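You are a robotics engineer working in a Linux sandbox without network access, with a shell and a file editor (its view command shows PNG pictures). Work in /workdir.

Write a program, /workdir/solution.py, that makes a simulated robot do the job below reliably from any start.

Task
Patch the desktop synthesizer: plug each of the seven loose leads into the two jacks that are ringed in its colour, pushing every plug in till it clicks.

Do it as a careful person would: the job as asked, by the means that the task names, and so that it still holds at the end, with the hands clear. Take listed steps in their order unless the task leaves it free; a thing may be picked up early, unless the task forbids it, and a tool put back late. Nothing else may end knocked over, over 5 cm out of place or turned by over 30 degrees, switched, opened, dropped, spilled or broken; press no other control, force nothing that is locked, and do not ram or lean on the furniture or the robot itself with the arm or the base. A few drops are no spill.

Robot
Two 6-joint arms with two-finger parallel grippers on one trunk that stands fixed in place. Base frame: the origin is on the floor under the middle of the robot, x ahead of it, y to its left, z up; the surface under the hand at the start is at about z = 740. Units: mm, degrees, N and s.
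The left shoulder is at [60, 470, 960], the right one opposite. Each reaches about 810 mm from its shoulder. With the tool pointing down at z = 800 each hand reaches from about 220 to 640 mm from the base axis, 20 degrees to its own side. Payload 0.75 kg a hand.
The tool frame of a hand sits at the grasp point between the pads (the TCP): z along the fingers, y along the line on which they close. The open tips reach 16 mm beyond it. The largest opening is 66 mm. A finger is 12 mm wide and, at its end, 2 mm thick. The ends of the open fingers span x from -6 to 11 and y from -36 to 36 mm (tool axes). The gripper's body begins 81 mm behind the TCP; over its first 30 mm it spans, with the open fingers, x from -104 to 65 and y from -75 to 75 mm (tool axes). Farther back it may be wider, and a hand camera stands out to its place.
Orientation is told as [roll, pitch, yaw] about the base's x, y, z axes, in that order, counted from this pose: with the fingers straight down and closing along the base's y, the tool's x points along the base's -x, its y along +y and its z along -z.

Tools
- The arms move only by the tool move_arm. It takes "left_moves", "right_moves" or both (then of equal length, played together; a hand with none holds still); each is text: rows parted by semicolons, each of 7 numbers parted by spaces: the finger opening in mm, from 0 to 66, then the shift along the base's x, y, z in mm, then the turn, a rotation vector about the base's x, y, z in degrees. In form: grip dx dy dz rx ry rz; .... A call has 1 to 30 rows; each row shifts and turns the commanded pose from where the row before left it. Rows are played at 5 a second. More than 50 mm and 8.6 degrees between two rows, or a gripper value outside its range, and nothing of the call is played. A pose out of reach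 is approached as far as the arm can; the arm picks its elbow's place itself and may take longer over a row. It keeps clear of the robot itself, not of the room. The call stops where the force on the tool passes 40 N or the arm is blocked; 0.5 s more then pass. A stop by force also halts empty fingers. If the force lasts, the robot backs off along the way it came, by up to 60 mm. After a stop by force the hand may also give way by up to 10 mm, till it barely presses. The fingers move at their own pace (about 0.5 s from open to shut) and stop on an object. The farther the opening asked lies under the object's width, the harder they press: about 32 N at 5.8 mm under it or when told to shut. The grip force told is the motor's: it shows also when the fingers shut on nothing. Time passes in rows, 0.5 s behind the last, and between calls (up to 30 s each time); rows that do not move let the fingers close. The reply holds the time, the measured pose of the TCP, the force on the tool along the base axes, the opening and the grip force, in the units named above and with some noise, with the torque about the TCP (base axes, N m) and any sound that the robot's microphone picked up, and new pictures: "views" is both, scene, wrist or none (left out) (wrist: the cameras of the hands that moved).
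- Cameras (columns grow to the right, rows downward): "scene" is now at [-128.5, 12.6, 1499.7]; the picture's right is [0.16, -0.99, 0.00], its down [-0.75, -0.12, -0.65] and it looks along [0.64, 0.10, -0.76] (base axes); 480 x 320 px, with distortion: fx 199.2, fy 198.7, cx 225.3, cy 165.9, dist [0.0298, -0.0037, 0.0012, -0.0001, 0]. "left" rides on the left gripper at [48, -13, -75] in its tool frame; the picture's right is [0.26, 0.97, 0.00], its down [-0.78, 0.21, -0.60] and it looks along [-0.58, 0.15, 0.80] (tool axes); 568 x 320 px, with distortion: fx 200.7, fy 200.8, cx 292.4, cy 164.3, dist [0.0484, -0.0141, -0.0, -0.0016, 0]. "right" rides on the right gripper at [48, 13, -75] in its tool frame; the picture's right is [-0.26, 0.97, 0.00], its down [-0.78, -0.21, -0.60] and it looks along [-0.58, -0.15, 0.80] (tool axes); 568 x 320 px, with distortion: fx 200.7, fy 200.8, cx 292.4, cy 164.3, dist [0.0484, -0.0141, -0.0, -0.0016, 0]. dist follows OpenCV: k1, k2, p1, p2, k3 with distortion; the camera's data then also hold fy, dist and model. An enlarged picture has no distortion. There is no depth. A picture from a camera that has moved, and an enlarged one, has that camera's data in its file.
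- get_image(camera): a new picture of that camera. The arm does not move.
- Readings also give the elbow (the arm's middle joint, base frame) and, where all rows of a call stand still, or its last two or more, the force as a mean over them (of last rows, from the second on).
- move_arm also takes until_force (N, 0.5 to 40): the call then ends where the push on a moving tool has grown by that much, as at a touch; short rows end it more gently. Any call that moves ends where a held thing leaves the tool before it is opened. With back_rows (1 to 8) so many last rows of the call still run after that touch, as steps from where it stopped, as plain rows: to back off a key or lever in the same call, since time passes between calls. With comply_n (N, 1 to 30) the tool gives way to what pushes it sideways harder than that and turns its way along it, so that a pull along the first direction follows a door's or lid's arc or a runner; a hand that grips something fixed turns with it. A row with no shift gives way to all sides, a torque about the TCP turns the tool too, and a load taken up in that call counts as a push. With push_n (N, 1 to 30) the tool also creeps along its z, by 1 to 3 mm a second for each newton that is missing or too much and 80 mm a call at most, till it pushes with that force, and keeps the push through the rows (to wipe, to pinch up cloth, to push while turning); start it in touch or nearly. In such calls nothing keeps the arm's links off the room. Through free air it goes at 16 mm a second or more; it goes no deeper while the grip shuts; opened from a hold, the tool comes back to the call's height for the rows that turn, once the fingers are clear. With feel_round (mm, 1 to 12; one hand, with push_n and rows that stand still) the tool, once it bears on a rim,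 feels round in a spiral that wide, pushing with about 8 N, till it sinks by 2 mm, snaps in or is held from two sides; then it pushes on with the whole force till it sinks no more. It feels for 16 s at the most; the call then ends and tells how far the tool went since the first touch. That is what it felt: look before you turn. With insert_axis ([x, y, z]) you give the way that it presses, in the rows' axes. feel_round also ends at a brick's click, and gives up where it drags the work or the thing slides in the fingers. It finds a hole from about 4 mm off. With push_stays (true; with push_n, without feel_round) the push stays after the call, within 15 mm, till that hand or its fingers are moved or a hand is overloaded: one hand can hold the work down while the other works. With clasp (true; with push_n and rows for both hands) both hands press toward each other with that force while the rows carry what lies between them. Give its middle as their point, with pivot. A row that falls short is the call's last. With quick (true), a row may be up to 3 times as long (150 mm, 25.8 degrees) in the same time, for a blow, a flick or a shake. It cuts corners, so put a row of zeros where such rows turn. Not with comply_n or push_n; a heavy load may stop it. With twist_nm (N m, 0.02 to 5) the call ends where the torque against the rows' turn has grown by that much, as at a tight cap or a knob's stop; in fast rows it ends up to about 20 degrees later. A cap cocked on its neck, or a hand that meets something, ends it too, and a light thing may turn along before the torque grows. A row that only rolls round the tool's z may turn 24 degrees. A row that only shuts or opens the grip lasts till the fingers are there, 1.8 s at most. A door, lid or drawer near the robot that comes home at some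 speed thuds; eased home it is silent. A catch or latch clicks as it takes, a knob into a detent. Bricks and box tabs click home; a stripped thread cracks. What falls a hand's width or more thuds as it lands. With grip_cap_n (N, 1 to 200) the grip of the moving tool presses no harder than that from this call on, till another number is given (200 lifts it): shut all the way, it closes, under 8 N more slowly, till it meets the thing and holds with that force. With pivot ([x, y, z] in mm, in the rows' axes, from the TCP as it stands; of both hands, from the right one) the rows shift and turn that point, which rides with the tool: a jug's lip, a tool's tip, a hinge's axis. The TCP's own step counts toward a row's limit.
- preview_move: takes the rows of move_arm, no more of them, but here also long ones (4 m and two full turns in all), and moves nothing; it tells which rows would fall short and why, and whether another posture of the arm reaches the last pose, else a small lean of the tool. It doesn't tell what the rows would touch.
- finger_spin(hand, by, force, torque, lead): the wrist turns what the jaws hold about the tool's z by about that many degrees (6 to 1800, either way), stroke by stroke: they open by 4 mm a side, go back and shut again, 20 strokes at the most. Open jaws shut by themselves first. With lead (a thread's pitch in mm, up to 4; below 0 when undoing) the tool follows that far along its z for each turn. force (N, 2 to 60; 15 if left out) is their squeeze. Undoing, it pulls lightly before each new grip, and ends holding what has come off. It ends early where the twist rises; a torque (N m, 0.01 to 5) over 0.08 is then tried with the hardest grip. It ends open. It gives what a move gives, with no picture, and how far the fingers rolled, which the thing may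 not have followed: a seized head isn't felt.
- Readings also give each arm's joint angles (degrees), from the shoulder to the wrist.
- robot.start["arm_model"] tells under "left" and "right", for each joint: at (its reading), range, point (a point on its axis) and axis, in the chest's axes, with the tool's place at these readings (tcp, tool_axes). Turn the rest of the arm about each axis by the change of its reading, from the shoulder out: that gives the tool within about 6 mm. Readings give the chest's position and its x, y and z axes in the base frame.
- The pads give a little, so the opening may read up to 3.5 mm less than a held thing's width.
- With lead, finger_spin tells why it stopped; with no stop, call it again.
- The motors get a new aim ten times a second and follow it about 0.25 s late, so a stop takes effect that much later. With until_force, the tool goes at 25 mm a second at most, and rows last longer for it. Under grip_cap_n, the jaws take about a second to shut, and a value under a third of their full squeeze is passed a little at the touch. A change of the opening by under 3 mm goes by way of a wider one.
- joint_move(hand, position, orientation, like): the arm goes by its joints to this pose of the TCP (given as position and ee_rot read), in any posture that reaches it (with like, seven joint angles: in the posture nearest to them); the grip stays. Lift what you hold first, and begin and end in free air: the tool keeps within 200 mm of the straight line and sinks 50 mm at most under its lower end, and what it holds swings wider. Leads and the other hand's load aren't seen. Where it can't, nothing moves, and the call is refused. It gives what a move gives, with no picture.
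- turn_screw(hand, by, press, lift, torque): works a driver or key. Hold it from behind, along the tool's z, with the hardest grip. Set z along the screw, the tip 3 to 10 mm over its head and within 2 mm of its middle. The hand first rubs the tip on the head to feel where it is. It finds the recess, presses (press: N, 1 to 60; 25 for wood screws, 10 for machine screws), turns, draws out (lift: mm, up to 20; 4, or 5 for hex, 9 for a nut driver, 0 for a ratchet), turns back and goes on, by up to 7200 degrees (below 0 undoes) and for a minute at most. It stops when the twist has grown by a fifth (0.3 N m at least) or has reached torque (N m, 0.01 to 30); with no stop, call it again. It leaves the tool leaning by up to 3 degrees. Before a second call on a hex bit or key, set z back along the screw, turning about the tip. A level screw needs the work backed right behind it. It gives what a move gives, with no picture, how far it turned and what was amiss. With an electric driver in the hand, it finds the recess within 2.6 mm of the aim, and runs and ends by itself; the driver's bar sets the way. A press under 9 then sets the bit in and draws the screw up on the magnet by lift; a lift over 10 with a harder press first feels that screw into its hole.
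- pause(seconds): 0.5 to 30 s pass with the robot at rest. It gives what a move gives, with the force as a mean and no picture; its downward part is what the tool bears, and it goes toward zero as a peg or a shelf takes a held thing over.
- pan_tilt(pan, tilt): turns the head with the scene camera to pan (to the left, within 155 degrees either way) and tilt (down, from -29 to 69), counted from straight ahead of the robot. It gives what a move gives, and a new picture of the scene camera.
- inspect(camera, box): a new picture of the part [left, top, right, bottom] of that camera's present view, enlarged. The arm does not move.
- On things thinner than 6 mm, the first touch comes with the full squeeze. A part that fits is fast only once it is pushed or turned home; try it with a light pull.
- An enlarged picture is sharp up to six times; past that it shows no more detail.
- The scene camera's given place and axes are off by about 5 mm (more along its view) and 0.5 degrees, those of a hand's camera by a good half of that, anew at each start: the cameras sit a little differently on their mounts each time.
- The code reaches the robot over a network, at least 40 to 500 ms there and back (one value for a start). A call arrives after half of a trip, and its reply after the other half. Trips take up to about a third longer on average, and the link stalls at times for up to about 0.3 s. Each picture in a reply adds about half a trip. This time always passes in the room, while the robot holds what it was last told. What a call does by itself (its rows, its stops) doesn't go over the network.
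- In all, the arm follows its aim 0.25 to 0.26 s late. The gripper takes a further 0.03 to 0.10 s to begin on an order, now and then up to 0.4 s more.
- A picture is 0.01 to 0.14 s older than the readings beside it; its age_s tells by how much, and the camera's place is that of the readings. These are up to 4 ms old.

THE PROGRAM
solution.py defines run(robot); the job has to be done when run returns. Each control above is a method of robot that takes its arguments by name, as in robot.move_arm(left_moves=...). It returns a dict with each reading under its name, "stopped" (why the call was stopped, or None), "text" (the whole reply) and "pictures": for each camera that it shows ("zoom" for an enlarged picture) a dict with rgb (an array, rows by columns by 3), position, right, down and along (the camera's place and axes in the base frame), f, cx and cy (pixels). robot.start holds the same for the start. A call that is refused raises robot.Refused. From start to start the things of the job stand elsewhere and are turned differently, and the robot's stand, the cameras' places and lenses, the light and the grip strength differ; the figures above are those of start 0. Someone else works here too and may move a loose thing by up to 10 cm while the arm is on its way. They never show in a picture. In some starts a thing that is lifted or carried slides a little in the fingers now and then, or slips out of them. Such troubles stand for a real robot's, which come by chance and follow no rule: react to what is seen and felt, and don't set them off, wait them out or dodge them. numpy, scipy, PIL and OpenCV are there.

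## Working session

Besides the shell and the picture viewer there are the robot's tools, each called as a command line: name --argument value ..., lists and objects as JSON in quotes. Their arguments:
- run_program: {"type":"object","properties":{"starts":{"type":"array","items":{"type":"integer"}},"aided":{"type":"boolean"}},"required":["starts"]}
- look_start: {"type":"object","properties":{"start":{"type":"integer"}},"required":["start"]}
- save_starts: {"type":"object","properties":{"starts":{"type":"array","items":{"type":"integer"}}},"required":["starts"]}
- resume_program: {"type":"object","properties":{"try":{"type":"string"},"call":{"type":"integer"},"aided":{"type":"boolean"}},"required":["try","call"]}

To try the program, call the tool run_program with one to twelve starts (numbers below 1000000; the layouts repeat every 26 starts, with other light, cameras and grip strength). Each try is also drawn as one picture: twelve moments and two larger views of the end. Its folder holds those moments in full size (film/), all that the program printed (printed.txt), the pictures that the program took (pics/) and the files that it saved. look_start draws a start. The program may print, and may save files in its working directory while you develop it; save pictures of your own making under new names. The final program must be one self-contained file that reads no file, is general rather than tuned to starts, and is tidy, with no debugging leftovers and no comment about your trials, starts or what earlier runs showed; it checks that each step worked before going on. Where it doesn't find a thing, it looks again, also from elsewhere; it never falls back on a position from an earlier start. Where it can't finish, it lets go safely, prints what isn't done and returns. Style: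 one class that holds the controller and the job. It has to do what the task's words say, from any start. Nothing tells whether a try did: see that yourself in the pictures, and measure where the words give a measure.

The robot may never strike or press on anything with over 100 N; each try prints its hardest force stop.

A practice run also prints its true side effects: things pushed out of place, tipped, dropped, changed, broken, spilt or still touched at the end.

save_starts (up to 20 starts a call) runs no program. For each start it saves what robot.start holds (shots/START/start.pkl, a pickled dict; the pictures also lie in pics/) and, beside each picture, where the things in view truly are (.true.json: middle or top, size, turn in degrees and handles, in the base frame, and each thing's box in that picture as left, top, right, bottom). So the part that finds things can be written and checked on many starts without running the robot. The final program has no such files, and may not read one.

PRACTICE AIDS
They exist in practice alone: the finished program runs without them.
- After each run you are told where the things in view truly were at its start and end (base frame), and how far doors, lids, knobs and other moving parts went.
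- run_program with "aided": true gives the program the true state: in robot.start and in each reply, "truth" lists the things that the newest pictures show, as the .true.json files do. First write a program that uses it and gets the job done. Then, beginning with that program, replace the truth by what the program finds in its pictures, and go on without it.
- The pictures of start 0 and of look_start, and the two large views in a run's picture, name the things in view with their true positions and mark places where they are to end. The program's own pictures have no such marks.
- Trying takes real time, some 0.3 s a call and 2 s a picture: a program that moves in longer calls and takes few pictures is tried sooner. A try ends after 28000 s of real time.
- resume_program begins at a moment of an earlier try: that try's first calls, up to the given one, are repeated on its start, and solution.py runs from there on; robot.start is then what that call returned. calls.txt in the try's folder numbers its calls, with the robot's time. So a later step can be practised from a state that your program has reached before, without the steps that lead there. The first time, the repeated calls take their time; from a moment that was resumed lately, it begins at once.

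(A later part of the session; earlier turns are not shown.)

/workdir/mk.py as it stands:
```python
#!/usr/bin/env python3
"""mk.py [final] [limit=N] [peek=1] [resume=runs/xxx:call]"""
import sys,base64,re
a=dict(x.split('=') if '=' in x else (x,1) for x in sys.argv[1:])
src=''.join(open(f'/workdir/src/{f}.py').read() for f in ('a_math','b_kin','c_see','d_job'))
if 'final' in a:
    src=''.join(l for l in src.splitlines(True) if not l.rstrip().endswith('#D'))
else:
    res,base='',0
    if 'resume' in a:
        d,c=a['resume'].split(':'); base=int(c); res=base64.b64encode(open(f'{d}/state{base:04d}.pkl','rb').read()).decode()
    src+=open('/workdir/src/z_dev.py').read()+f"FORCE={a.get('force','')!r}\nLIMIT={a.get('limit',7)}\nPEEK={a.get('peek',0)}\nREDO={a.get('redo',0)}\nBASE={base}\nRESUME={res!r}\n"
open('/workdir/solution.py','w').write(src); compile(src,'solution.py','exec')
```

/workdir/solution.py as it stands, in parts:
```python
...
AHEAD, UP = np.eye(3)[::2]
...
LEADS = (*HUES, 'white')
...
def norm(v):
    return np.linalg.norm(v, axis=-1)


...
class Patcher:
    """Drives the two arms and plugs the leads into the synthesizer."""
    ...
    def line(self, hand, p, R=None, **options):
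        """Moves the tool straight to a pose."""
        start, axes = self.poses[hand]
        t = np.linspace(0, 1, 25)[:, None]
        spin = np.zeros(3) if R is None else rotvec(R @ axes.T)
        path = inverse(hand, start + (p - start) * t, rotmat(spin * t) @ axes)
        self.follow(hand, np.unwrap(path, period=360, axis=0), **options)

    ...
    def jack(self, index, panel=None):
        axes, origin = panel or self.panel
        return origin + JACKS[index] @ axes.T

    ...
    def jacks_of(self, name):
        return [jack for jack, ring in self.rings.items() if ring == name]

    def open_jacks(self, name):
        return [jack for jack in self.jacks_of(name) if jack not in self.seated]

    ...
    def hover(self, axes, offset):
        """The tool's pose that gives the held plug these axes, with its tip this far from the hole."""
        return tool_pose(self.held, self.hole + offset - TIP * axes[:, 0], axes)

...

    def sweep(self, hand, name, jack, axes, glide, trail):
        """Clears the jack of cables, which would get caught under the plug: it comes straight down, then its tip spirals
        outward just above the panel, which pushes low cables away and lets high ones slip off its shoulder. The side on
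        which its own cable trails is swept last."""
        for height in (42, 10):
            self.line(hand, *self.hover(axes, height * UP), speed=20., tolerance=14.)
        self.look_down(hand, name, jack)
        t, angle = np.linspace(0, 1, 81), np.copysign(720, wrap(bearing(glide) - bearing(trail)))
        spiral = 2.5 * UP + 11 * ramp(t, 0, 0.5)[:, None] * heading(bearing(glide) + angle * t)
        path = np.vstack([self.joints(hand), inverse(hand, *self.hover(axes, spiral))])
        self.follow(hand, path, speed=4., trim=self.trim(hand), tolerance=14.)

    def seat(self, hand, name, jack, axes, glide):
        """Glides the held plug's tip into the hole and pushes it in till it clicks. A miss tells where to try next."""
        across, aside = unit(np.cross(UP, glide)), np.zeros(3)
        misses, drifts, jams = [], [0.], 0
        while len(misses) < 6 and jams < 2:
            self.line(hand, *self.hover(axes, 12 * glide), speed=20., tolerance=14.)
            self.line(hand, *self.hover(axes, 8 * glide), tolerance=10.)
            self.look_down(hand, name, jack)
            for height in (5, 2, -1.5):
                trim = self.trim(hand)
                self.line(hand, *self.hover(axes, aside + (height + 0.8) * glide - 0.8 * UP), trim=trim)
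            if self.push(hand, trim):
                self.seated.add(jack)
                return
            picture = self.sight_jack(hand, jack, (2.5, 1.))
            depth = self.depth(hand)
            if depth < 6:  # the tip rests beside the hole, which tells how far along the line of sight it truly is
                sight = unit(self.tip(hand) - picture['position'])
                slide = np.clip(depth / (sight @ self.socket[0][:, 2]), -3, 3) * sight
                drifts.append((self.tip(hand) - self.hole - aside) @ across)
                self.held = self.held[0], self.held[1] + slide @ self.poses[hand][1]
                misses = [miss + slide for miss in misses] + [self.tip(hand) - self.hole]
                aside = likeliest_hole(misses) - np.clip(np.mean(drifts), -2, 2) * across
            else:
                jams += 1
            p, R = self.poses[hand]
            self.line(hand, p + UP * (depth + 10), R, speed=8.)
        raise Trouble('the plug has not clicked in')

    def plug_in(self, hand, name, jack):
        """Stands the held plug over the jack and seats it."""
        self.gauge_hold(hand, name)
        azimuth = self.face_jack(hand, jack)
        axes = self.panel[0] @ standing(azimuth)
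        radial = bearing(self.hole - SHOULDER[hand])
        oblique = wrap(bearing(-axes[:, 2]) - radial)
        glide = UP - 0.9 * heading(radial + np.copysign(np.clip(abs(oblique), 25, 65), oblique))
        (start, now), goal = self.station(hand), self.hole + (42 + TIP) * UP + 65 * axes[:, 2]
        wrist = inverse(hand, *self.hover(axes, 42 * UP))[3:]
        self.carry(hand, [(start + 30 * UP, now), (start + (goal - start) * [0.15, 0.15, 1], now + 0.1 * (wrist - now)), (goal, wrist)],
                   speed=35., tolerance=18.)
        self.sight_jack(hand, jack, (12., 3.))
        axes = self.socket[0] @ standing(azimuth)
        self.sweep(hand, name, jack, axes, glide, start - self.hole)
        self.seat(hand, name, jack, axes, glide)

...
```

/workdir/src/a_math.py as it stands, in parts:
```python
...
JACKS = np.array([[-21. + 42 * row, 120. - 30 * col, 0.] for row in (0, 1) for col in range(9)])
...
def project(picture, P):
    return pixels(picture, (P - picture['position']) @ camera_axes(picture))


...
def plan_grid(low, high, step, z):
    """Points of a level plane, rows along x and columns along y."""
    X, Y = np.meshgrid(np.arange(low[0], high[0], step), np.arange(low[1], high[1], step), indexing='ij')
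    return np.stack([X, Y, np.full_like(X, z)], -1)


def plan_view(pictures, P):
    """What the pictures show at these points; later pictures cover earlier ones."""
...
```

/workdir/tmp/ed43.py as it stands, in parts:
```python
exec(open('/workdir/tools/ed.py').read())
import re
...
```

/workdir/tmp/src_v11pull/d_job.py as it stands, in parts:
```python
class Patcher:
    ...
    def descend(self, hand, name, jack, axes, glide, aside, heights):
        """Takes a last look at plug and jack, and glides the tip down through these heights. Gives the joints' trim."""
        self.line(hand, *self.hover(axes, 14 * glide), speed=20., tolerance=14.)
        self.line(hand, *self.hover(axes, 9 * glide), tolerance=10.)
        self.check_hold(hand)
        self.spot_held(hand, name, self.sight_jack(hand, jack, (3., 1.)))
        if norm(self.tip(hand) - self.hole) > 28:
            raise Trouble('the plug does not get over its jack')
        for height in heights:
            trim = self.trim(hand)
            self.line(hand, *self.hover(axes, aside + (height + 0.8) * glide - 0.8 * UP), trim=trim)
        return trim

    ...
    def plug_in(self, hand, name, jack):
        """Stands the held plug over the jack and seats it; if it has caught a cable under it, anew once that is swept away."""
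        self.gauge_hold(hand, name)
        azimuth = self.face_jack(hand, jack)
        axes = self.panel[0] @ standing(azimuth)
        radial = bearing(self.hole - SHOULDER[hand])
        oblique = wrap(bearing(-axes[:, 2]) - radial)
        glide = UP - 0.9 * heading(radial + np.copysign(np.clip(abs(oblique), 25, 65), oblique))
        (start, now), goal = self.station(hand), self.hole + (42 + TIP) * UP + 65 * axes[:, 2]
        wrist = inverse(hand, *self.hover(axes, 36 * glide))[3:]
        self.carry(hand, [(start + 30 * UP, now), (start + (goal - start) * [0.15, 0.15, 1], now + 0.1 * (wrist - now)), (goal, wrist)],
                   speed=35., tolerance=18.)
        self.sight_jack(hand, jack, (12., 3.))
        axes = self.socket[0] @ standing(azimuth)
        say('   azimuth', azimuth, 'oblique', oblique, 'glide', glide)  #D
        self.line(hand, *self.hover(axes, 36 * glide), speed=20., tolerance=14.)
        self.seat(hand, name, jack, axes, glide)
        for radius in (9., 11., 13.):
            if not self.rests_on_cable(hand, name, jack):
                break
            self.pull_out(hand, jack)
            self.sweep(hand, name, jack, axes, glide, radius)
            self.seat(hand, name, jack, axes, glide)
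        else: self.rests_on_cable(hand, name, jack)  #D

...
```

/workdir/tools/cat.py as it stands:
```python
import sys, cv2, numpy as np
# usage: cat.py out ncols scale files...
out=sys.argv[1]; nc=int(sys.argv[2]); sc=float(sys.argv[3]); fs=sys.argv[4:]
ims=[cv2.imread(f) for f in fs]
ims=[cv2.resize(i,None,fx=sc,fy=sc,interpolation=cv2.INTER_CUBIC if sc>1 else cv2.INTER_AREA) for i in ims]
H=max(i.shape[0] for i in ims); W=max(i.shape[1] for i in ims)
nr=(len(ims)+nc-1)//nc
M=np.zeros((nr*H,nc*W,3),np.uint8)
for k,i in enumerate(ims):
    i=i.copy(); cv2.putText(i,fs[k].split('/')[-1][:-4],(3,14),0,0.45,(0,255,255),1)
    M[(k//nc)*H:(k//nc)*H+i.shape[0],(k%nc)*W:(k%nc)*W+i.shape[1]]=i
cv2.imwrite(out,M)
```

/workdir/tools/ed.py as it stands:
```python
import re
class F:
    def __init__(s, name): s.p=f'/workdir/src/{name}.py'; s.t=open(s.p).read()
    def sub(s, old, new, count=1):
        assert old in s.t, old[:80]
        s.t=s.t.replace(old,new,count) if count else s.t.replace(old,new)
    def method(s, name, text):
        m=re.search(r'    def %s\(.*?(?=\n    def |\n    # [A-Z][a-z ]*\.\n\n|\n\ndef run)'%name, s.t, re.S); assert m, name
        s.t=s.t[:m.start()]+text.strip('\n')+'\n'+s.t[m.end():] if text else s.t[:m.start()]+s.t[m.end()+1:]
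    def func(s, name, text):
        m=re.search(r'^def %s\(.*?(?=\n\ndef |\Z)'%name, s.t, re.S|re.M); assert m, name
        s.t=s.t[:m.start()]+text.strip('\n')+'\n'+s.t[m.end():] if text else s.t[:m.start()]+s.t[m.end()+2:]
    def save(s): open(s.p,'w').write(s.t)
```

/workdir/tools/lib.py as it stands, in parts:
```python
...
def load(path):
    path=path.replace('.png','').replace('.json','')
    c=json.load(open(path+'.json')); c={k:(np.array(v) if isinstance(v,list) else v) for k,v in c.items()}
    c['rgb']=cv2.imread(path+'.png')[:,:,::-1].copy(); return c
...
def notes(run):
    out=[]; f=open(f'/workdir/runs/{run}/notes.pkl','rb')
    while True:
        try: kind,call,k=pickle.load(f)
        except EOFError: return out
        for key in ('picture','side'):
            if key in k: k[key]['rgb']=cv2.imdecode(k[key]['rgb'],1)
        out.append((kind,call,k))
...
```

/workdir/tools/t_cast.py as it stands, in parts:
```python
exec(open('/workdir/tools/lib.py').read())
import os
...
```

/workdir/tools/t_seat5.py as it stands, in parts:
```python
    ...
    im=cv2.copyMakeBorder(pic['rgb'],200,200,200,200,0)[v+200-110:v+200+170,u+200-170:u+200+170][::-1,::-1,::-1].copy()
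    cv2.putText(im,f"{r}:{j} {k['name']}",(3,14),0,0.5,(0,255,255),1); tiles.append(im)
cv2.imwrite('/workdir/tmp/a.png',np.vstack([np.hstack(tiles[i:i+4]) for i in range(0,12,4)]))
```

```bash
cd /workdir; ls runs/045_start195 runs/045_start195/film; ls runs/045_start195/pics | wc -l; ls runs/045_start195/pics | head -5; head -c 600 runs/045_start195/pics/$(ls runs/045_start195/pics | grep json | sed -n 40p); grep -c . runs/045_start195/calls.txt; sed -n 40,60p runs/045_start195/calls.txt; nproc
```

```text
runs/045_start195:
calls.txt
film
film.png
pics
printed.txt
solution.py

runs/045_start195/film:
00_0s.png
01_40s.png
02_94s.png
03_144s.png
04_205s.png
05_324s.png
06_454s.png
07_700s.png
08_817s.png
09_954s.png
10_1175s.png
11_1345s.png
710
000_left.json
000_left.png
000_right.json
000_right.png
000_scene.json
{"position": [-129.7, 0.0, 1496.7], "right": [0.0011, -1.0, 0.0], "down": [-0.7877, -0.0009, -0.616], "along": [0.616, 0.0007, -0.7877], "f": 1277.6, "cx": 91.7, "cy": 144.5, "age_s": 0.072}966
40 45.3 s move_arm
41 46.7 s move_arm
42 47.7 s move_arm
43 48.7 s move_arm
44 48.8 s inspect
45 48.9 s inspect
46 50.0 s move_arm
47 52.0 s move_arm
48 52.0 s inspect
49 53.8 s move_arm
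50 54.8 s move_arm
51 56.0 s move_arm
52 56.1 s inspect
53 61.8 s move_arm
54 61.9 s inspect
55 63.8 s move_arm
56 65.0 s move_arm
57 65.1 s inspect
58 72.6 s move_arm
59 73.6 s move_arm
60 74.6 s move_arm
2
```

```bash
cd /workdir; cat > tools/t_seat6.py <<'EOF'
exec(open('/workdir/tools/lib.py').read())
S=[s for f in sorted(glob.glob('/workdir/tmp/old/seats_*.pkl')) for s in pickle.load(open(f,'rb'))]
want=[('152',1),('161',13),('156',11),('161',12),('161',11),('152',11),('152',0),('158',11),('154',17),('154',13),('159',11),('163',8),('157',12),('153',13),('155',13)]
tiles=[]
for r,j in want:
    k=[k for k in S if k['run'][-3:]==r and k['jack']==j][-1]
    pic=k['picture']; c=k['fit'][1]+JACKS[j]@k['fit'][0].T
    u,v=project(pic,c[None])[0].astype(int)
    im=cv2.copyMakeBorder(pic['rgb'],200,200,200,200,0)[v+200-90:v+200+130,u+200-130:u+200+130][::-1,::-1,::-1].copy()
    cv2.putText(im,f"{r}:{j} {k['name']}",(3,14),0,0.5,(0,255,255),1); tiles.append(im)
cv2.imwrite('/workdir/tmp/a.png',np.vstack([np.hstack(tiles[i:i+5]) for i in range(0,15,5)]))
EOF
python3 tools/t_seat6.py
```

```text
(no output)
```

View /workdir/tmp/a.png

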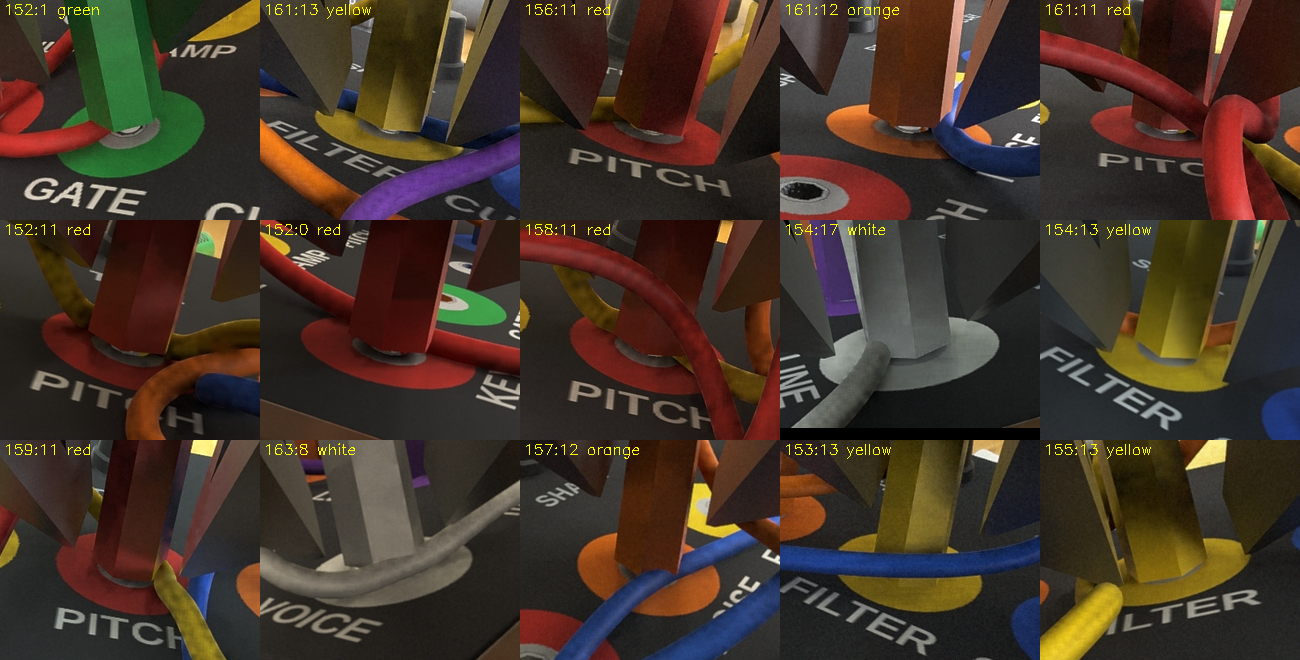

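```bash
cd /workdir; cat > tools/t_seat7.py <<'EOF'
exec(open('/workdir/tools/lib.py').read())
want=[('177',10),('154',10),('177',12),('165',12),('152',6)]
rows=[]
for r,j in want:
    N=list(notes('044_start'+r))
    end=[c for kind,c,k in N if kind=='seat' and k['jack']==j][-1]
    P=[(c,k) for kind,c,k in N if kind=='panel' and k['jack']==j and end-45<c<end][:3]
    rows.append(np.hstack([cv2.resize(k['picture']['rgb'][::-1,::-1,::-1],(454,256)) for c,k in P]))
cv2.imwrite('/workdir/tmp/a.png',np.vstack(rows))
EOF
python3 tools/t_seat7.py
```

```text
(no output)
```

View /workdir/tmp/a.png

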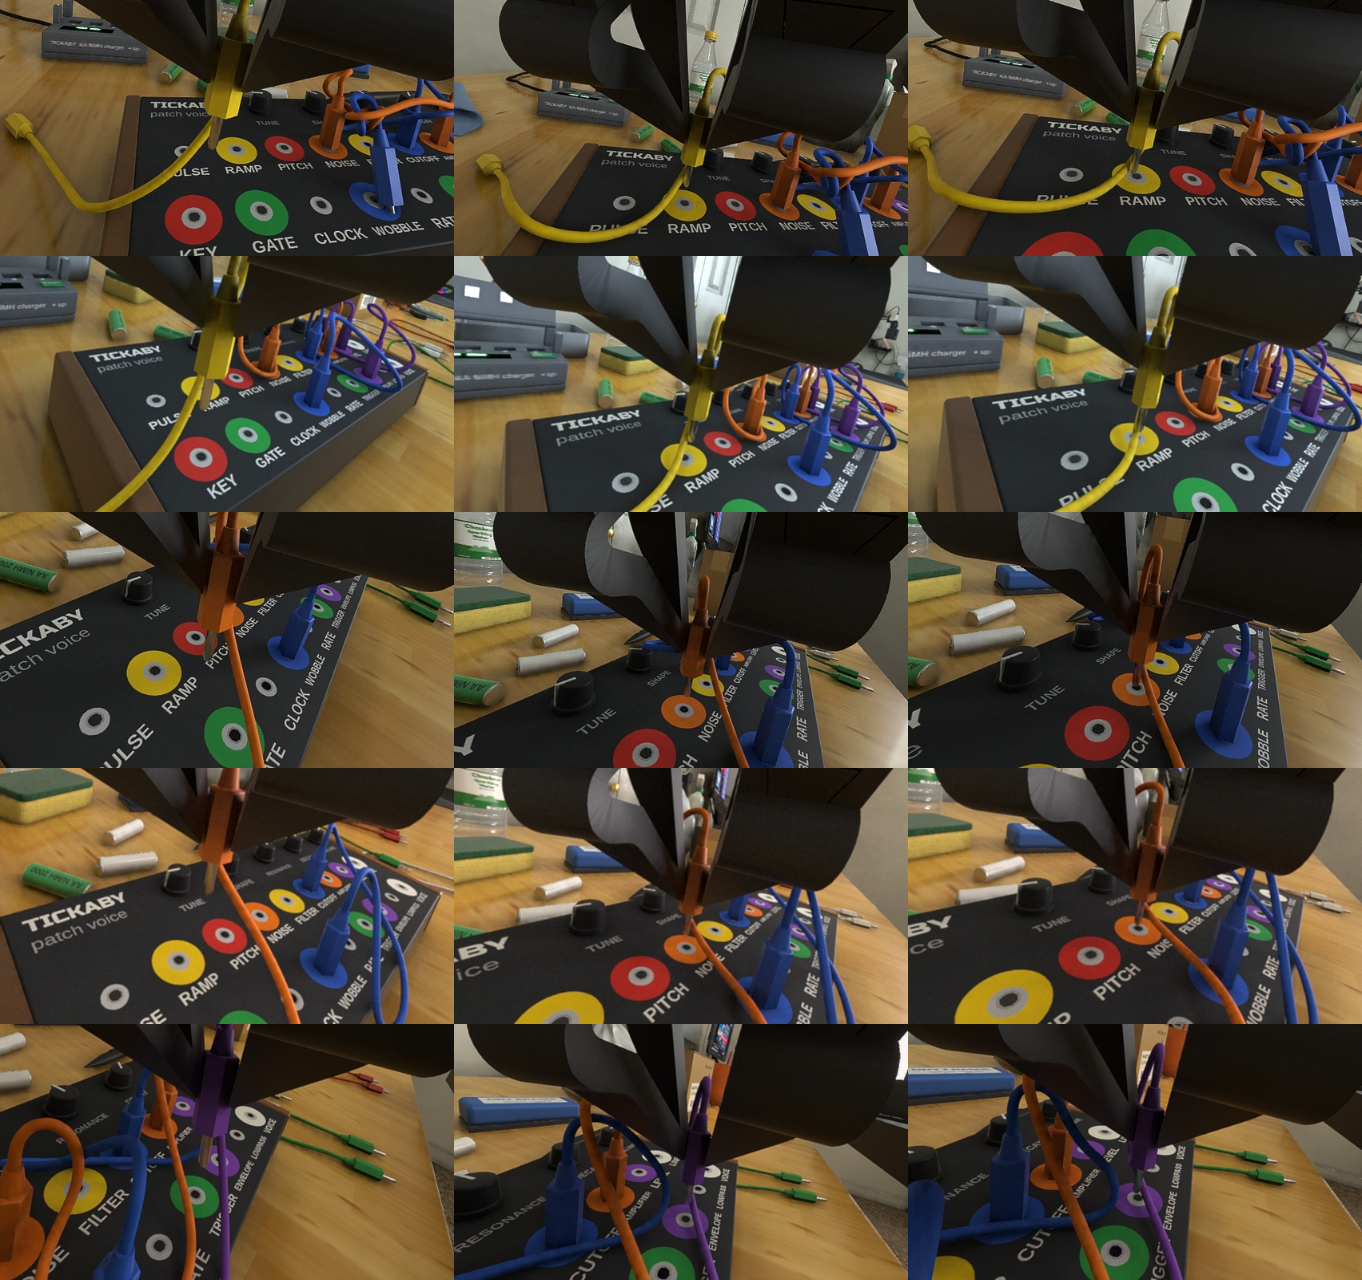

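```bash
cd /workdir; cat > tmp/edit.py <<'EOF'
exec(open('/workdir/tools/ed.py').read())
D=F('d_job')
D.sub('''    def sweep(self, hand, name, jack, axes, glide, trail):
        """Clears the jack of cables, which would get caught under the plug: it comes straight down, then its tip spirals
        outward just above the panel, which pushes low cables away and lets high ones slip off its shoulder. The side on
        which its own cable trails is swept last."""''','''    def spanned(self, jack):
        """Whether a lead that is plugged in runs over this jack."""
        spans = [np.linspace(*JACKS[self.jacks_of(name)], 30) for name in LEADS if not self.open_jacks(name)]
        return any(norm(span - JACKS[jack]).min() < 20 for span in spans)

    def sweep(self, hand, name, jack, axes, glide, trail):
        """Clears the jack of other cables, which would get caught under the plug: it comes straight down, then its tip
        spirals outward just above the panel, which pushes low cables away and lets high ones slip off its shoulder. The side
        on which its own cable trails is swept last."""''')
D.sub("""        self.sweep(hand, name, jack, axes, glide, start - self.hole)
""","""        if self.spanned(jack):
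            self.sweep(hand, name, jack, axes, glide, start - self.hole)
        else:
            self.line(hand, *self.hover(axes, 36 * glide), speed=20., tolerance=14.)
""")
D.sub("self.hover(axes, 12 * glide)","self.hover(axes, 13 * glide)")
D.sub("self.hover(axes, 8 * glide)","self.hover(axes, 9 * glide)")
D.sub("self.hover(axes, 42 * UP))[3:]","self.hover(axes, 36 * glide))[3:]")
D.save()
EOF
python3 tmp/edit.py; ./mk.py final; cp solution.py tmp/final_v14.py; rm -rf tmp/src_v14; cp -r src tmp/src_v14; diff tmp/final_v13.py solution.py; python3 - <<'EOF'
import sys; sys.path.insert(0,'/workdir')
import solution as s
j=s.Patcher.__new__(s.Patcher)
j.rings={0:'red',1:'green',3:'blue',5:'green',6:'purple',8:'white',10:'yellow',11:'red',12:'orange',13:'yellow',14:'blue',15:'orange',16:'purple',17:'white'}
j.seated=set()
for k in (14,3,12,15,6,16,10,13,17,8,11,0,1,5):
    print(k,j.spanned(k),end='; '); j.seated.add(k)
EOF
python3 tools/cat.py tmp/a.png 4 0.62 $(for s in 195 196 197 198 199 200 201 202 203 204 205 206; do ls runs/045_start$s/film/11_*; done)
```

```text
1363a1364,1368
>     def spanned(self, jack):
>         """Whether a lead that is plugged in runs over this jack."""
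>         spans = [np.linspace(*JACKS[self.jacks_of(name)], 30) for name in LEADS if not self.open_jacks(name)]
>         return any(norm(span - JACKS[jack]).min() < 20 for span in spans)
> 
1365,1367c1370,1372
<         """Clears the jack of cables, which would get caught under the plug: it comes straight down, then its tip spirals
<         outward just above the panel, which pushes low cables away and lets high ones slip off its shoulder. The side on
<         which its own cable trails is swept last."""
---
>         """Clears the jack of other cables, which would get caught under the plug: it comes straight down, then its tip
>         spirals outward just above the panel, which pushes low cables away and lets high ones slip off its shoulder. The side
>         on which its own cable trails is swept last."""
1381,1382c1386,1387
<             self.line(hand, *self.hover(axes, 12 * glide), speed=20., tolerance=14.)
<             self.line(hand, *self.hover(axes, 8 * glide), tolerance=10.)
---
>             self.line(hand, *self.hover(axes, 13 * glide), speed=20., tolerance=14.)
>             self.line(hand, *self.hover(axes, 9 * glide), tolerance=10.)
1414c1419
<         wrist = inverse(hand, *self.hover(axes, 42 * UP))[3:]
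---
>         wrist = inverse(hand, *self.hover(axes, 36 * glide))[3:]
1419c1424,1427
<         self.sweep(hand, name, jack, axes, glide, start - self.hole)
---
>         if self.spanned(jack):
>             self.sweep(hand, name, jack, axes, glide, start - self.hole)
>         else:
>             self.line(hand, *self.hover(axes, 36 * glide), speed=20., tolerance=14.)
14 False; 3 False; 12 False; 15 False; 6 False; 16 False; 10 False; 13 True; 17 False; 8 False; 11 True; 0 False; 1 True; 5 False; 
```

View /workdir/tmp/a.png

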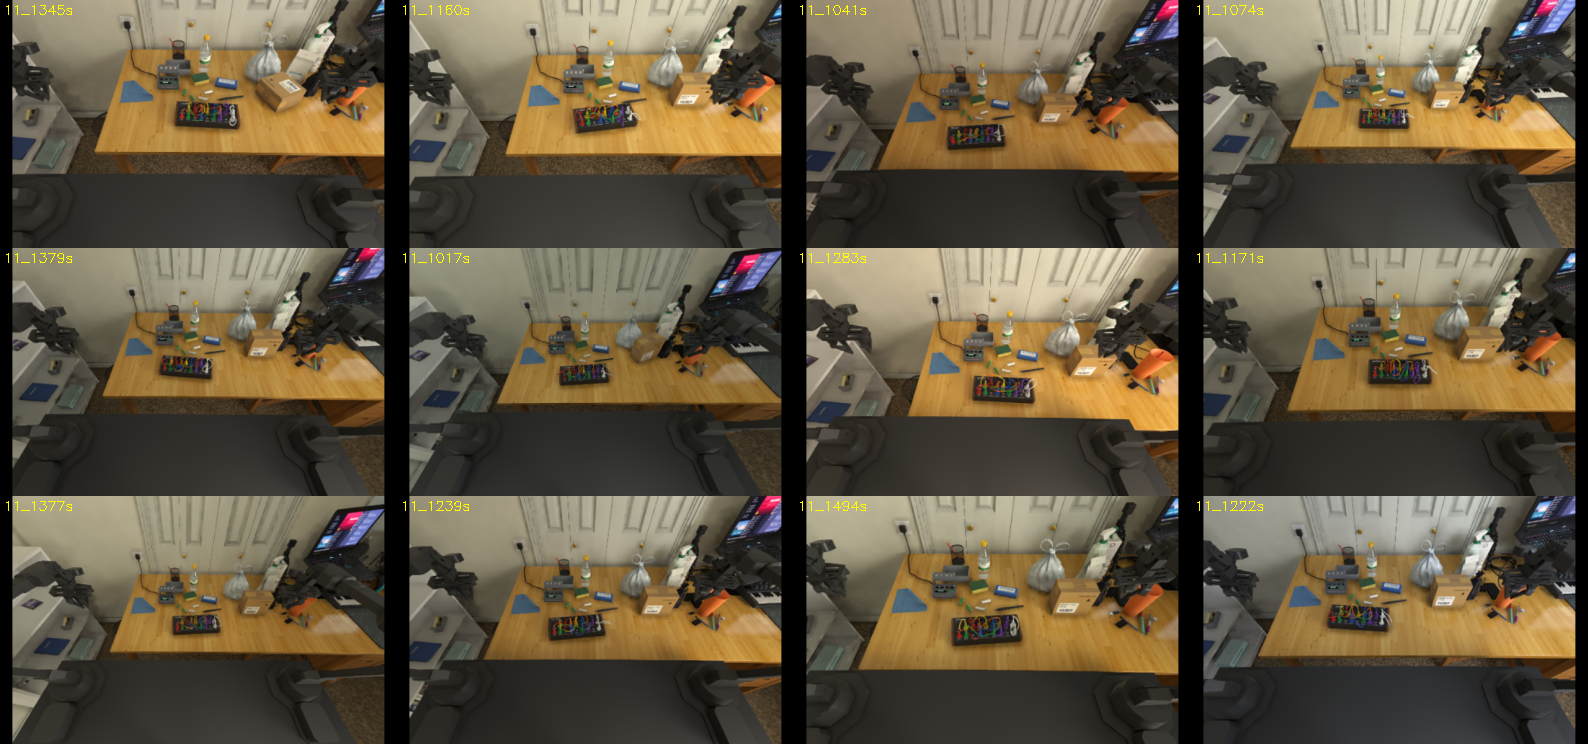

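```bash
cd /workdir; python3 tools/cat.py tmp/a.png 4 0.62 runs/045_start195/film/0[0167]_* runs/045_start195/film/{08,09,10,11}_* runs/045_start200/film/{01,07,10,11}_*
```

```text
(no output)
```

View /workdir/tmp/a.png

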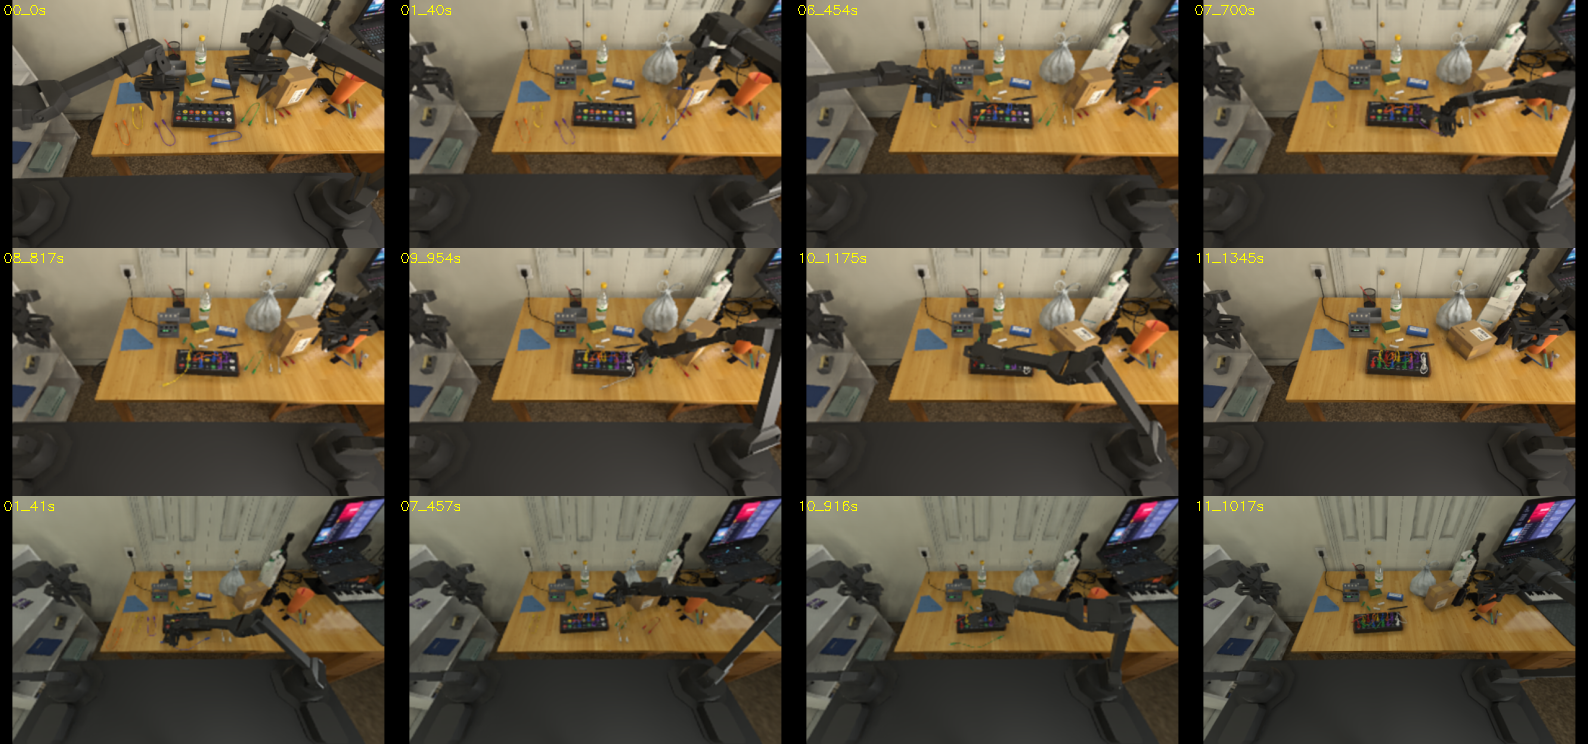

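```bash
cd /workdir; awk '$2>1040 && $2<1180' runs/045_start195/calls.txt | awk '{printf "%s:%s:%s ", $1,$2,substr($4,1,4)}'; echo; ls runs/045_start195/pics | grep png | sed -n '275,330p' | tr '\n' ' '; cat runs/045_start195/printed.txt | head; ls shots | tr '\n' ' '
```

```text
741:1043.7:move 742:1043.8:insp 743:1047.6:move 744:1051.6:move 745:1053.0:move 746:1054.0:move 747:1054.1:insp 748:1054.2:insp 749:1055.3:move 750:1057.6:move 751:1059.9:join 752:1060.0:insp 753:1060.1:insp 754:1060.3:insp 755:1060.4:insp 756:1060.6:insp 757:1060.7:insp 758:1061.3:insp 759:1061.7:insp 760:1061.9:insp 761:1062.1:insp 762:1062.2:insp 763:1062.3:insp 764:1062.5:insp 765:1062.6:insp 766:1062.8:insp 767:1062.9:insp 768:1063.0:insp 769:1067.7:join 770:1069.3:move 771:1070.8:move 772:1070.8:insp 773:1072.4:move 774:1073.4:move 775:1073.5:insp 776:1075.4:move 777:1076.5:move 778:1082.5:move 779:1089.1:move 780:1090.1:move 781:1090.2:insp 782:1093.1:move 783:1097.5:move 784:1098.9:move 785:1099.9:move 786:1100.9:move 787:1101.8:move 788:1102.0:insp 789:1102.1:insp 790:1103.3:move 791:1104.3:move 792:1104.4:insp 793:1105.8:move 794:1106.8:move 795:1108.0:move 796:1108.1:insp 797:1113.2:move 798:1113.3:insp 799:1115.2:move 800:1116.4:move 801:1116.5:insp 802:1123.9:move 803:1124.9:move 804:1125.9:move 805:1126.0:insp 806:1127.7:move 807:1128.7:move 808:1129.7:move 809:1130.9:move 810:1132.1:move 811:1133.2:move 812:1134.3:move 813:1135.3:move 814:1137.3:move 815:1139.2:join 816:1139.3:insp 817:1139.4:insp 818:1139.5:insp 819:1139.7:insp 820:1139.8:insp 821:1140.0:insp 822:1146.4:join 823:1148.2:move 824:1149.2:move 825:1149.3:insp 826:1150.9:move 827:1151.8:move 828:1151.9:insp 829:1154.1:move 830:1155.3:move 831:1158.6:move 832:1160.0:move 833:1161.0:move 834:1162.0:move 835:1163.0:move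 836:1163.9:move 837:1165.9:move 838:1166.0:insp 839:1167.5:move 840:1168.5:move 841:1169.7:move 842:1169.8:insp 843:1175.1:move 844:1175.2:insp 845:1177.2:move 846:1178.4:move 847:1178.5:insp 
759_zoom.png 762_zoom.png 766_zoom.png 778_zoom.png 779_zoom.png 780_zoom.png 781_zoom.png 782_zoom.png 783_zoom.png 784_zoom.png 788_zoom.png 791_zoom.png 796_zoom.png 801_zoom.png 802_zoom.png 807_zoom.png 808_zoom.png 809_zoom.png 810_zoom.png 811_zoom.png 812_zoom.png 813_zoom.png 814_zoom.png 815_zoom.png 816_zoom.png 817_zoom.png 818_zoom.png 819_zoom.png 820_zoom.png 821_zoom.png 822_zoom.png 823_zoom.png 827_zoom.png 830_zoom.png 836_zoom.png 843_zoom.png 844_zoom.png 847_zoom.png 851_zoom.png 853_zoom.png 857_zoom.png 861_zoom.png 872_zoom.png 873_zoom.png 874_zoom.png 875_zoom.png 876_zoom.png 877_zoom.png 881_zoom.png 884_zoom.png 894_zoom.png 898_zoom.png 901_zoom.png 904_zoom.png 908_zoom.png 921_zoom.png orange lead: the jack is out of reach with this hold
orange lead: stopped in row 10 (left hand): the held thing left the tool; the commanded pose is now the measured one
All seven leads are plugged in.
0 1 10 11 12 13 14 15 16 17 18 19 2 20 21 22 23 24 25 3 39 4 5 6 65 7 8 9 91 
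```

```bash
cd /workdir; cat > tools/t_box.py <<'EOF'
exec(open('/workdir/tools/lib.py').read())
import json,os
from PIL import Image
d='/workdir/runs/045_start195/pics/'
def load(n):
    p=json.load(open(d+f'{n}_zoom.json')); p={k:(np.array(v) if isinstance(v,list) else v) for k,v in p.items()}
    p['rgb']=np.array(Image.open(d+f'{n}_zoom.png').convert('RGB')); return p
ns=sorted(int(f[:-9]) for f in os.listdir(d) if f.endswith('zoom.png'))
P={n:load(n) for n in ns if 680<n<830}
print([(n,'S' if p['position'][2]>1400 else 'H') for n,p in P.items()])
G=plan_grid((330,-700),(760,-200),1.,745.)
a=plan_view([P[n] for n in P if 752<=n<=768 and P[n]['position'][2]>1400],G)[::-1,::-1,::-1]
H=[n for n in P if P[n]['position'][2]<1400 and 768<n<815]
print(H)
cv2.imwrite('/workdir/tmp/b.png',a.astype(np.uint8))
EOF
python3 tools/t_box.py; python3 - <<'EOF'
import json,glob
for s in range(26):
    t=json.load(open(glob.glob(f'/workdir/shots/{s}/pics/*scene.true.json')[0]))
    t=t if isinstance(t,list) else t.get('things',t)
    b=[x for x in t if 'cardboard' in x['name']]; r=[x for x in t if x['name'].startswith('red jack')]
    print(s,[(x.get('middle') or x.get('centre'),x.get('size'),x.get('turn') or x.get('yaw')) for x in b],[x.get('middle') or x.get('centre') for x in r])
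EOF
```

```text
[(681, 'S'), (682, 'S'), (686, 'H'), (689, 'H'), (694, 'S'), (700, 'S'), (701, 'S'), (705, 'S'), (706, 'S'), (707, 'S'), (708, 'S'), (709, 'S'), (710, 'S'), (711, 'S'), (715, 'H'), (718, 'H'), (721, 'H'), (723, 'H'), (726, 'H'), (730, 'H'), (742, 'S'), (743, 'S'), (744, 'S'), (745, 'S'), (746, 'S'), (747, 'S'), (751, 'H'), (754, 'H'), (757, 'H'), (759, 'H'), (762, 'H'), (766, 'H'), (778, 'S'), (779, 'S'), (780, 'S'), (781, 'S'), (782, 'S'), (783, 'S'), (784, 'S'), (788, 'H'), (791, 'H'), (796, 'S'), (801, 'S'), (802, 'S'), (807, 'S'), (808, 'S'), (809, 'S'), (810, 'S'), (811, 'S'), (812, 'S'), (813, 'S'), (814, 'S'), (815, 'S'), (816, 'S'), (817, 'S'), (818, 'S'), (819, 'S'), (820, 'S'), (821, 'S'), (822, 'S'), (823, 'S'), (827, 'H')]
[788, 791]
0 [] [[489.0, -483.0, 745.0], [479.0, -442.0, 745.0]]
1 [] [[373.0, -521.0, 745.0], [351.0, -487.0, 745.0]]
2 [] [[362.0, -452.0, 745.0], [358.0, -412.0, 745.0]]
3 [] [[444.0, -434.0, 746.0], [456.0, -392.0, 745.0]]
4 [] [[365.0, -565.0, 745.0], [385.0, -530.0, 745.0]]
5 [] [[312.0, -495.0, 745.0], [299.0, -457.0, 745.0]]
6 [] [[396.0, -550.0, 745.0], [380.0, -514.0, 745.0]]
7 [] [[342.0, -564.0, 745.0], [355.0, -526.0, 745.0]]
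8 [] [[335.0, -543.0, 745.0], [324.0, -505.0, 745.0]]
9 [] [[471.0, -469.0, 745.0], [464.0, -429.0, 745.0]]
10 [] [[359.0, -385.0, 745.0], [352.0, -345.0, 745.0]]
11 [] [[381.0, -458.0, 745.0], [371.0, -419.0, 745.0]]
12 [] [[360.0, -518.0, 745.0], [362.0, -478.0, 745.0]]
13 [] [[546.0, -541.0, 745.0], [533.0, -503.0, 745.0]]
14 [] [[452.0, -625.0, 745.0], [434.0, -589.0, 745.0]]
15 [] [[328.0, -447.0, 745.0], [334.0, -408.0, 745.0]]
16 [] [[390.0, -442.0, 745.0], [403.0, -404.0, 745.0]]
17 [] [[430.0, -485.0, 745.0], [439.0, -446.0, 745.0]]
18 [] [[398.0, -408.0, 745.0], [432.0, -381.0, 745.0]]
19 [] [[324.0, -620.0, 745.0], [312.0, -581.0, 745.0]]
20 [] [[409.0, -574.0, 745.0], [394.0, -537.0, 745.0]]
21 [] [[394.0, -488.0, 745.0], [406.0, -450.0, 745.0]]
22 [] [[311.0, -460.0, 745.0], [294.0, -423.0, 745.0]]
23 [] [[368.0, -475.0, 745.0], [363.0, -435.0, 745.0]]
24 [] [[383.0, -420.0, 745.0], [389.0, -381.0, 745.0]]
25 [] [[324.0, -537.0, 745.0], [324.0, -497.0, 745.0]]
```

```bash
cd /workdir; cat > tools/t_box.py <<'EOF'
exec(open('/workdir/tools/lib.py').read())
import json,os
from PIL import Image
run='/workdir/runs/045_start195/'; d=run+'pics/'
def load(n):
    p=json.load(open(d+f'{n:03d}_zoom.json')); p={k:(np.array(v) if isinstance(v,list) else v) for k,v in p.items()}
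    p['rgb']=np.array(Image.open(d+f'{n:03d}_zoom.png').convert('RGB')); return p
ns=sorted(int(f[:-9]) for f in os.listdir(d) if f.endswith('zoom.png'))
calls=[int(l.split()[0]) for l in open(run+'calls.txt') if 'inspect' in l]
print(len(ns),len(calls),ns[:5],calls[:5],ns[-3:],calls[-3:])
P={n:load(n) for n in ns if n>640}
groups=[]; last=-9
for n,p in P.items():
    if p['position'][2]>1400:
        if n-last>1: groups.append([])
        groups[-1].append(n); last=n
print([(g[0],len(g)) for g in groups])
G=plan_grid((380,-700),(760,-250),1.,745.)
T=[]
for g in groups:
    if len(g)>=7:
        a=np.ascontiguousarray(plan_view([P[n] for n in g],G)[::-1,::-1,::-1].astype(np.uint8)); cv2.putText(a,str(g[0]),(3,14),0,0.5,(0,255,255),1); T.append(a)
T=T[:6]+[T[0]*0]*(6-len(T[:6]))
cv2.imwrite('/workdir/tmp/b.png',np.vstack([np.hstack(T[:3]),np.hstack(T[3:])]))
print([(n,p['position'].round().tolist()) for n,p in P.items() if p['position'][2]<1400 and n>780][:14])
EOF
python3 tools/t_box.py
```

```text
351 351 [4, 5, 6, 7, 8] [4, 5, 6, 7, 8] [1023, 1024, 1025] [964, 965, 966]
[(642, 4), (676, 7), (694, 1), (700, 2), (705, 7), (742, 6), (778, 7), (796, 1), (801, 2), (807, 17), (836, 1), (843, 2), (872, 6), (921, 7), (940, 1), (947, 2), (975, 6), (1020, 6)]
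[(788, [501.0, -586.0, 906.0]), (791, [509.0, -564.0, 860.0]), (827, [366.0, -182.0, 905.0]), (830, [380.0, -205.0, 868.0]), (847, [389.0, 92.0, 837.0]), (851, [391.0, 92.0, 836.0]), (853, [351.0, -39.0, 890.0]), (857, [403.0, -11.0, 845.0]), (861, [396.0, -12.0, 844.0]), (881, [332.0, -204.0, 891.0]), (884, [345.0, -203.0, 853.0]), (894, [371.0, -94.0, 847.0]), (898, [376.0, -94.0, 848.0]), (901, [390.0, 9.0, 895.0])]
```

View /workdir/tmp/b.png

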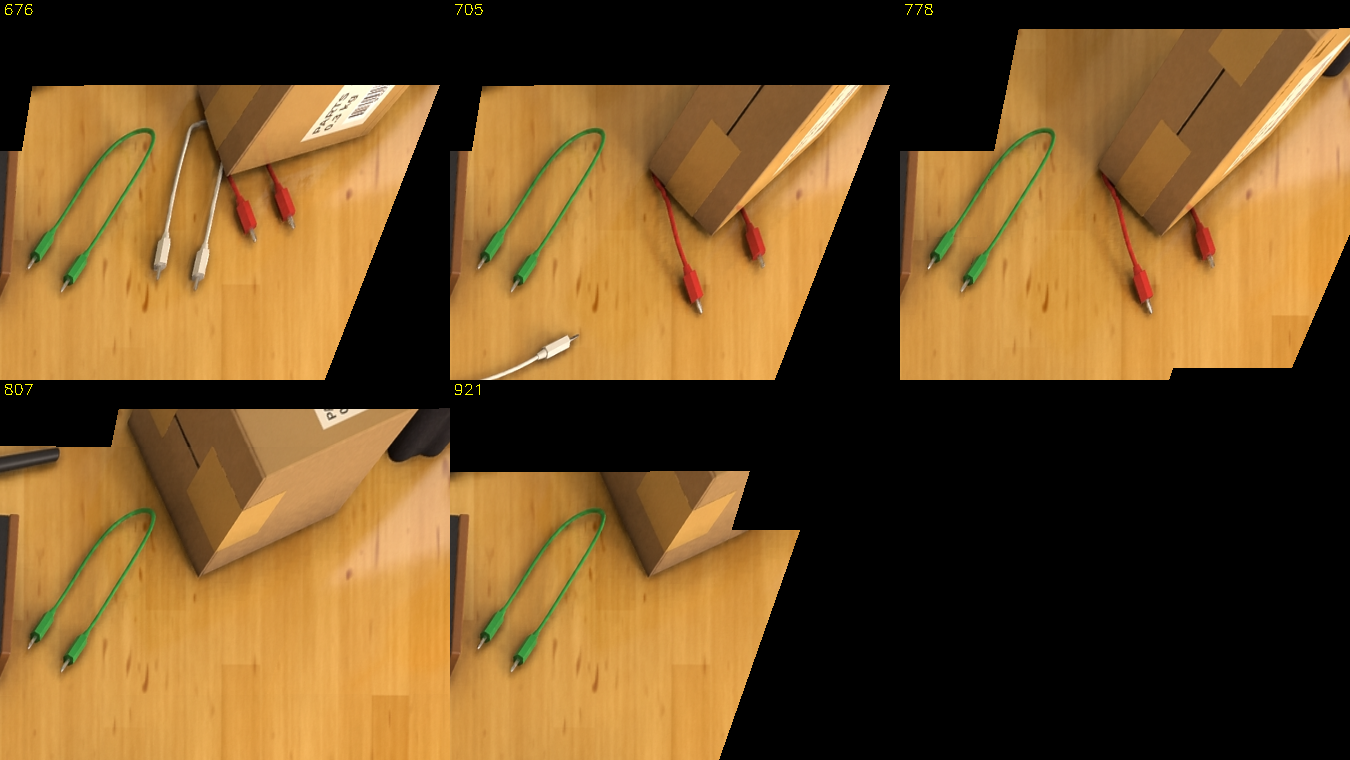

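```bash
cd /workdir; F=""; for r in runs/*; do s=${r##*start}; s=${s%%_*}; case $s in ''|*[!0-9]*) continue;; esac; if [ $((s%26)) = 13 ]; then echo $r $(ls $r/film | tail -1) $(tail -1 $r/printed.txt | cut -c1-100); F="$F $r/film/$(ls $r/film | tail -1)"; fi; done; python3 tools/cat.py tmp/a.png 4 0.62 $F
python3 - <<'EOF'
import cv2,glob,numpy as np
T=[]
for r in sorted(glob.glob('/workdir/runs/045_*')):
    f=sorted(glob.glob(r+'/film/*')); a,b=cv2.imread(f[1]),cv2.imread(f[-1])
    h,w=a.shape[:2]; c=lambda im: im[int(h*.12):int(h*.68),int(w*.22):]
    t=np.vstack([c(a),c(b)]); t=cv2.resize(t,(390,int(t.shape[0]*390/t.shape[1]))); cv2.putText(t,r[-3:],(3,14),0,0.5,(0,0,255),2); T.append(t)
cv2.imwrite('/workdir/tmp/b.png',np.vstack([np.hstack(T[i:i+4]) for i in (0,4,8)]))
EOF
```

```text
runs/030_start65 11_14s.png
runs/032_start117 11_1453s.png 1173 == end t=1451.5 real=4733 seated=[0, 1, 3, 5, 6, 8, 10, 11, 13, 14, 16, 17]
runs/033_start13 11_90s.png red stopped in row 6 (right hand): the force on the tool passed its limit at 40 N (the readings are
runs/035_start13 11_96s.png red stopped in row 5 (right hand): the force on the tool passed its limit at 40 N (the readings are
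runs/035_start39 11_117s.png
runs/035_start65 11_101s.png red stopped in row 5 (right hand): the force on the tool passed its limit at 45 N (the readings are
runs/035_start91 11_105s.png
runs/037_start143 11_1113s.png 760 == end t=1110.9 real=2598 seated=[0, 1, 3, 5, 6, 8, 10, 11, 12, 13, 14, 15, 16, 17]
runs/045_start195 11_1345s.png All seven leads are plugged in.
```

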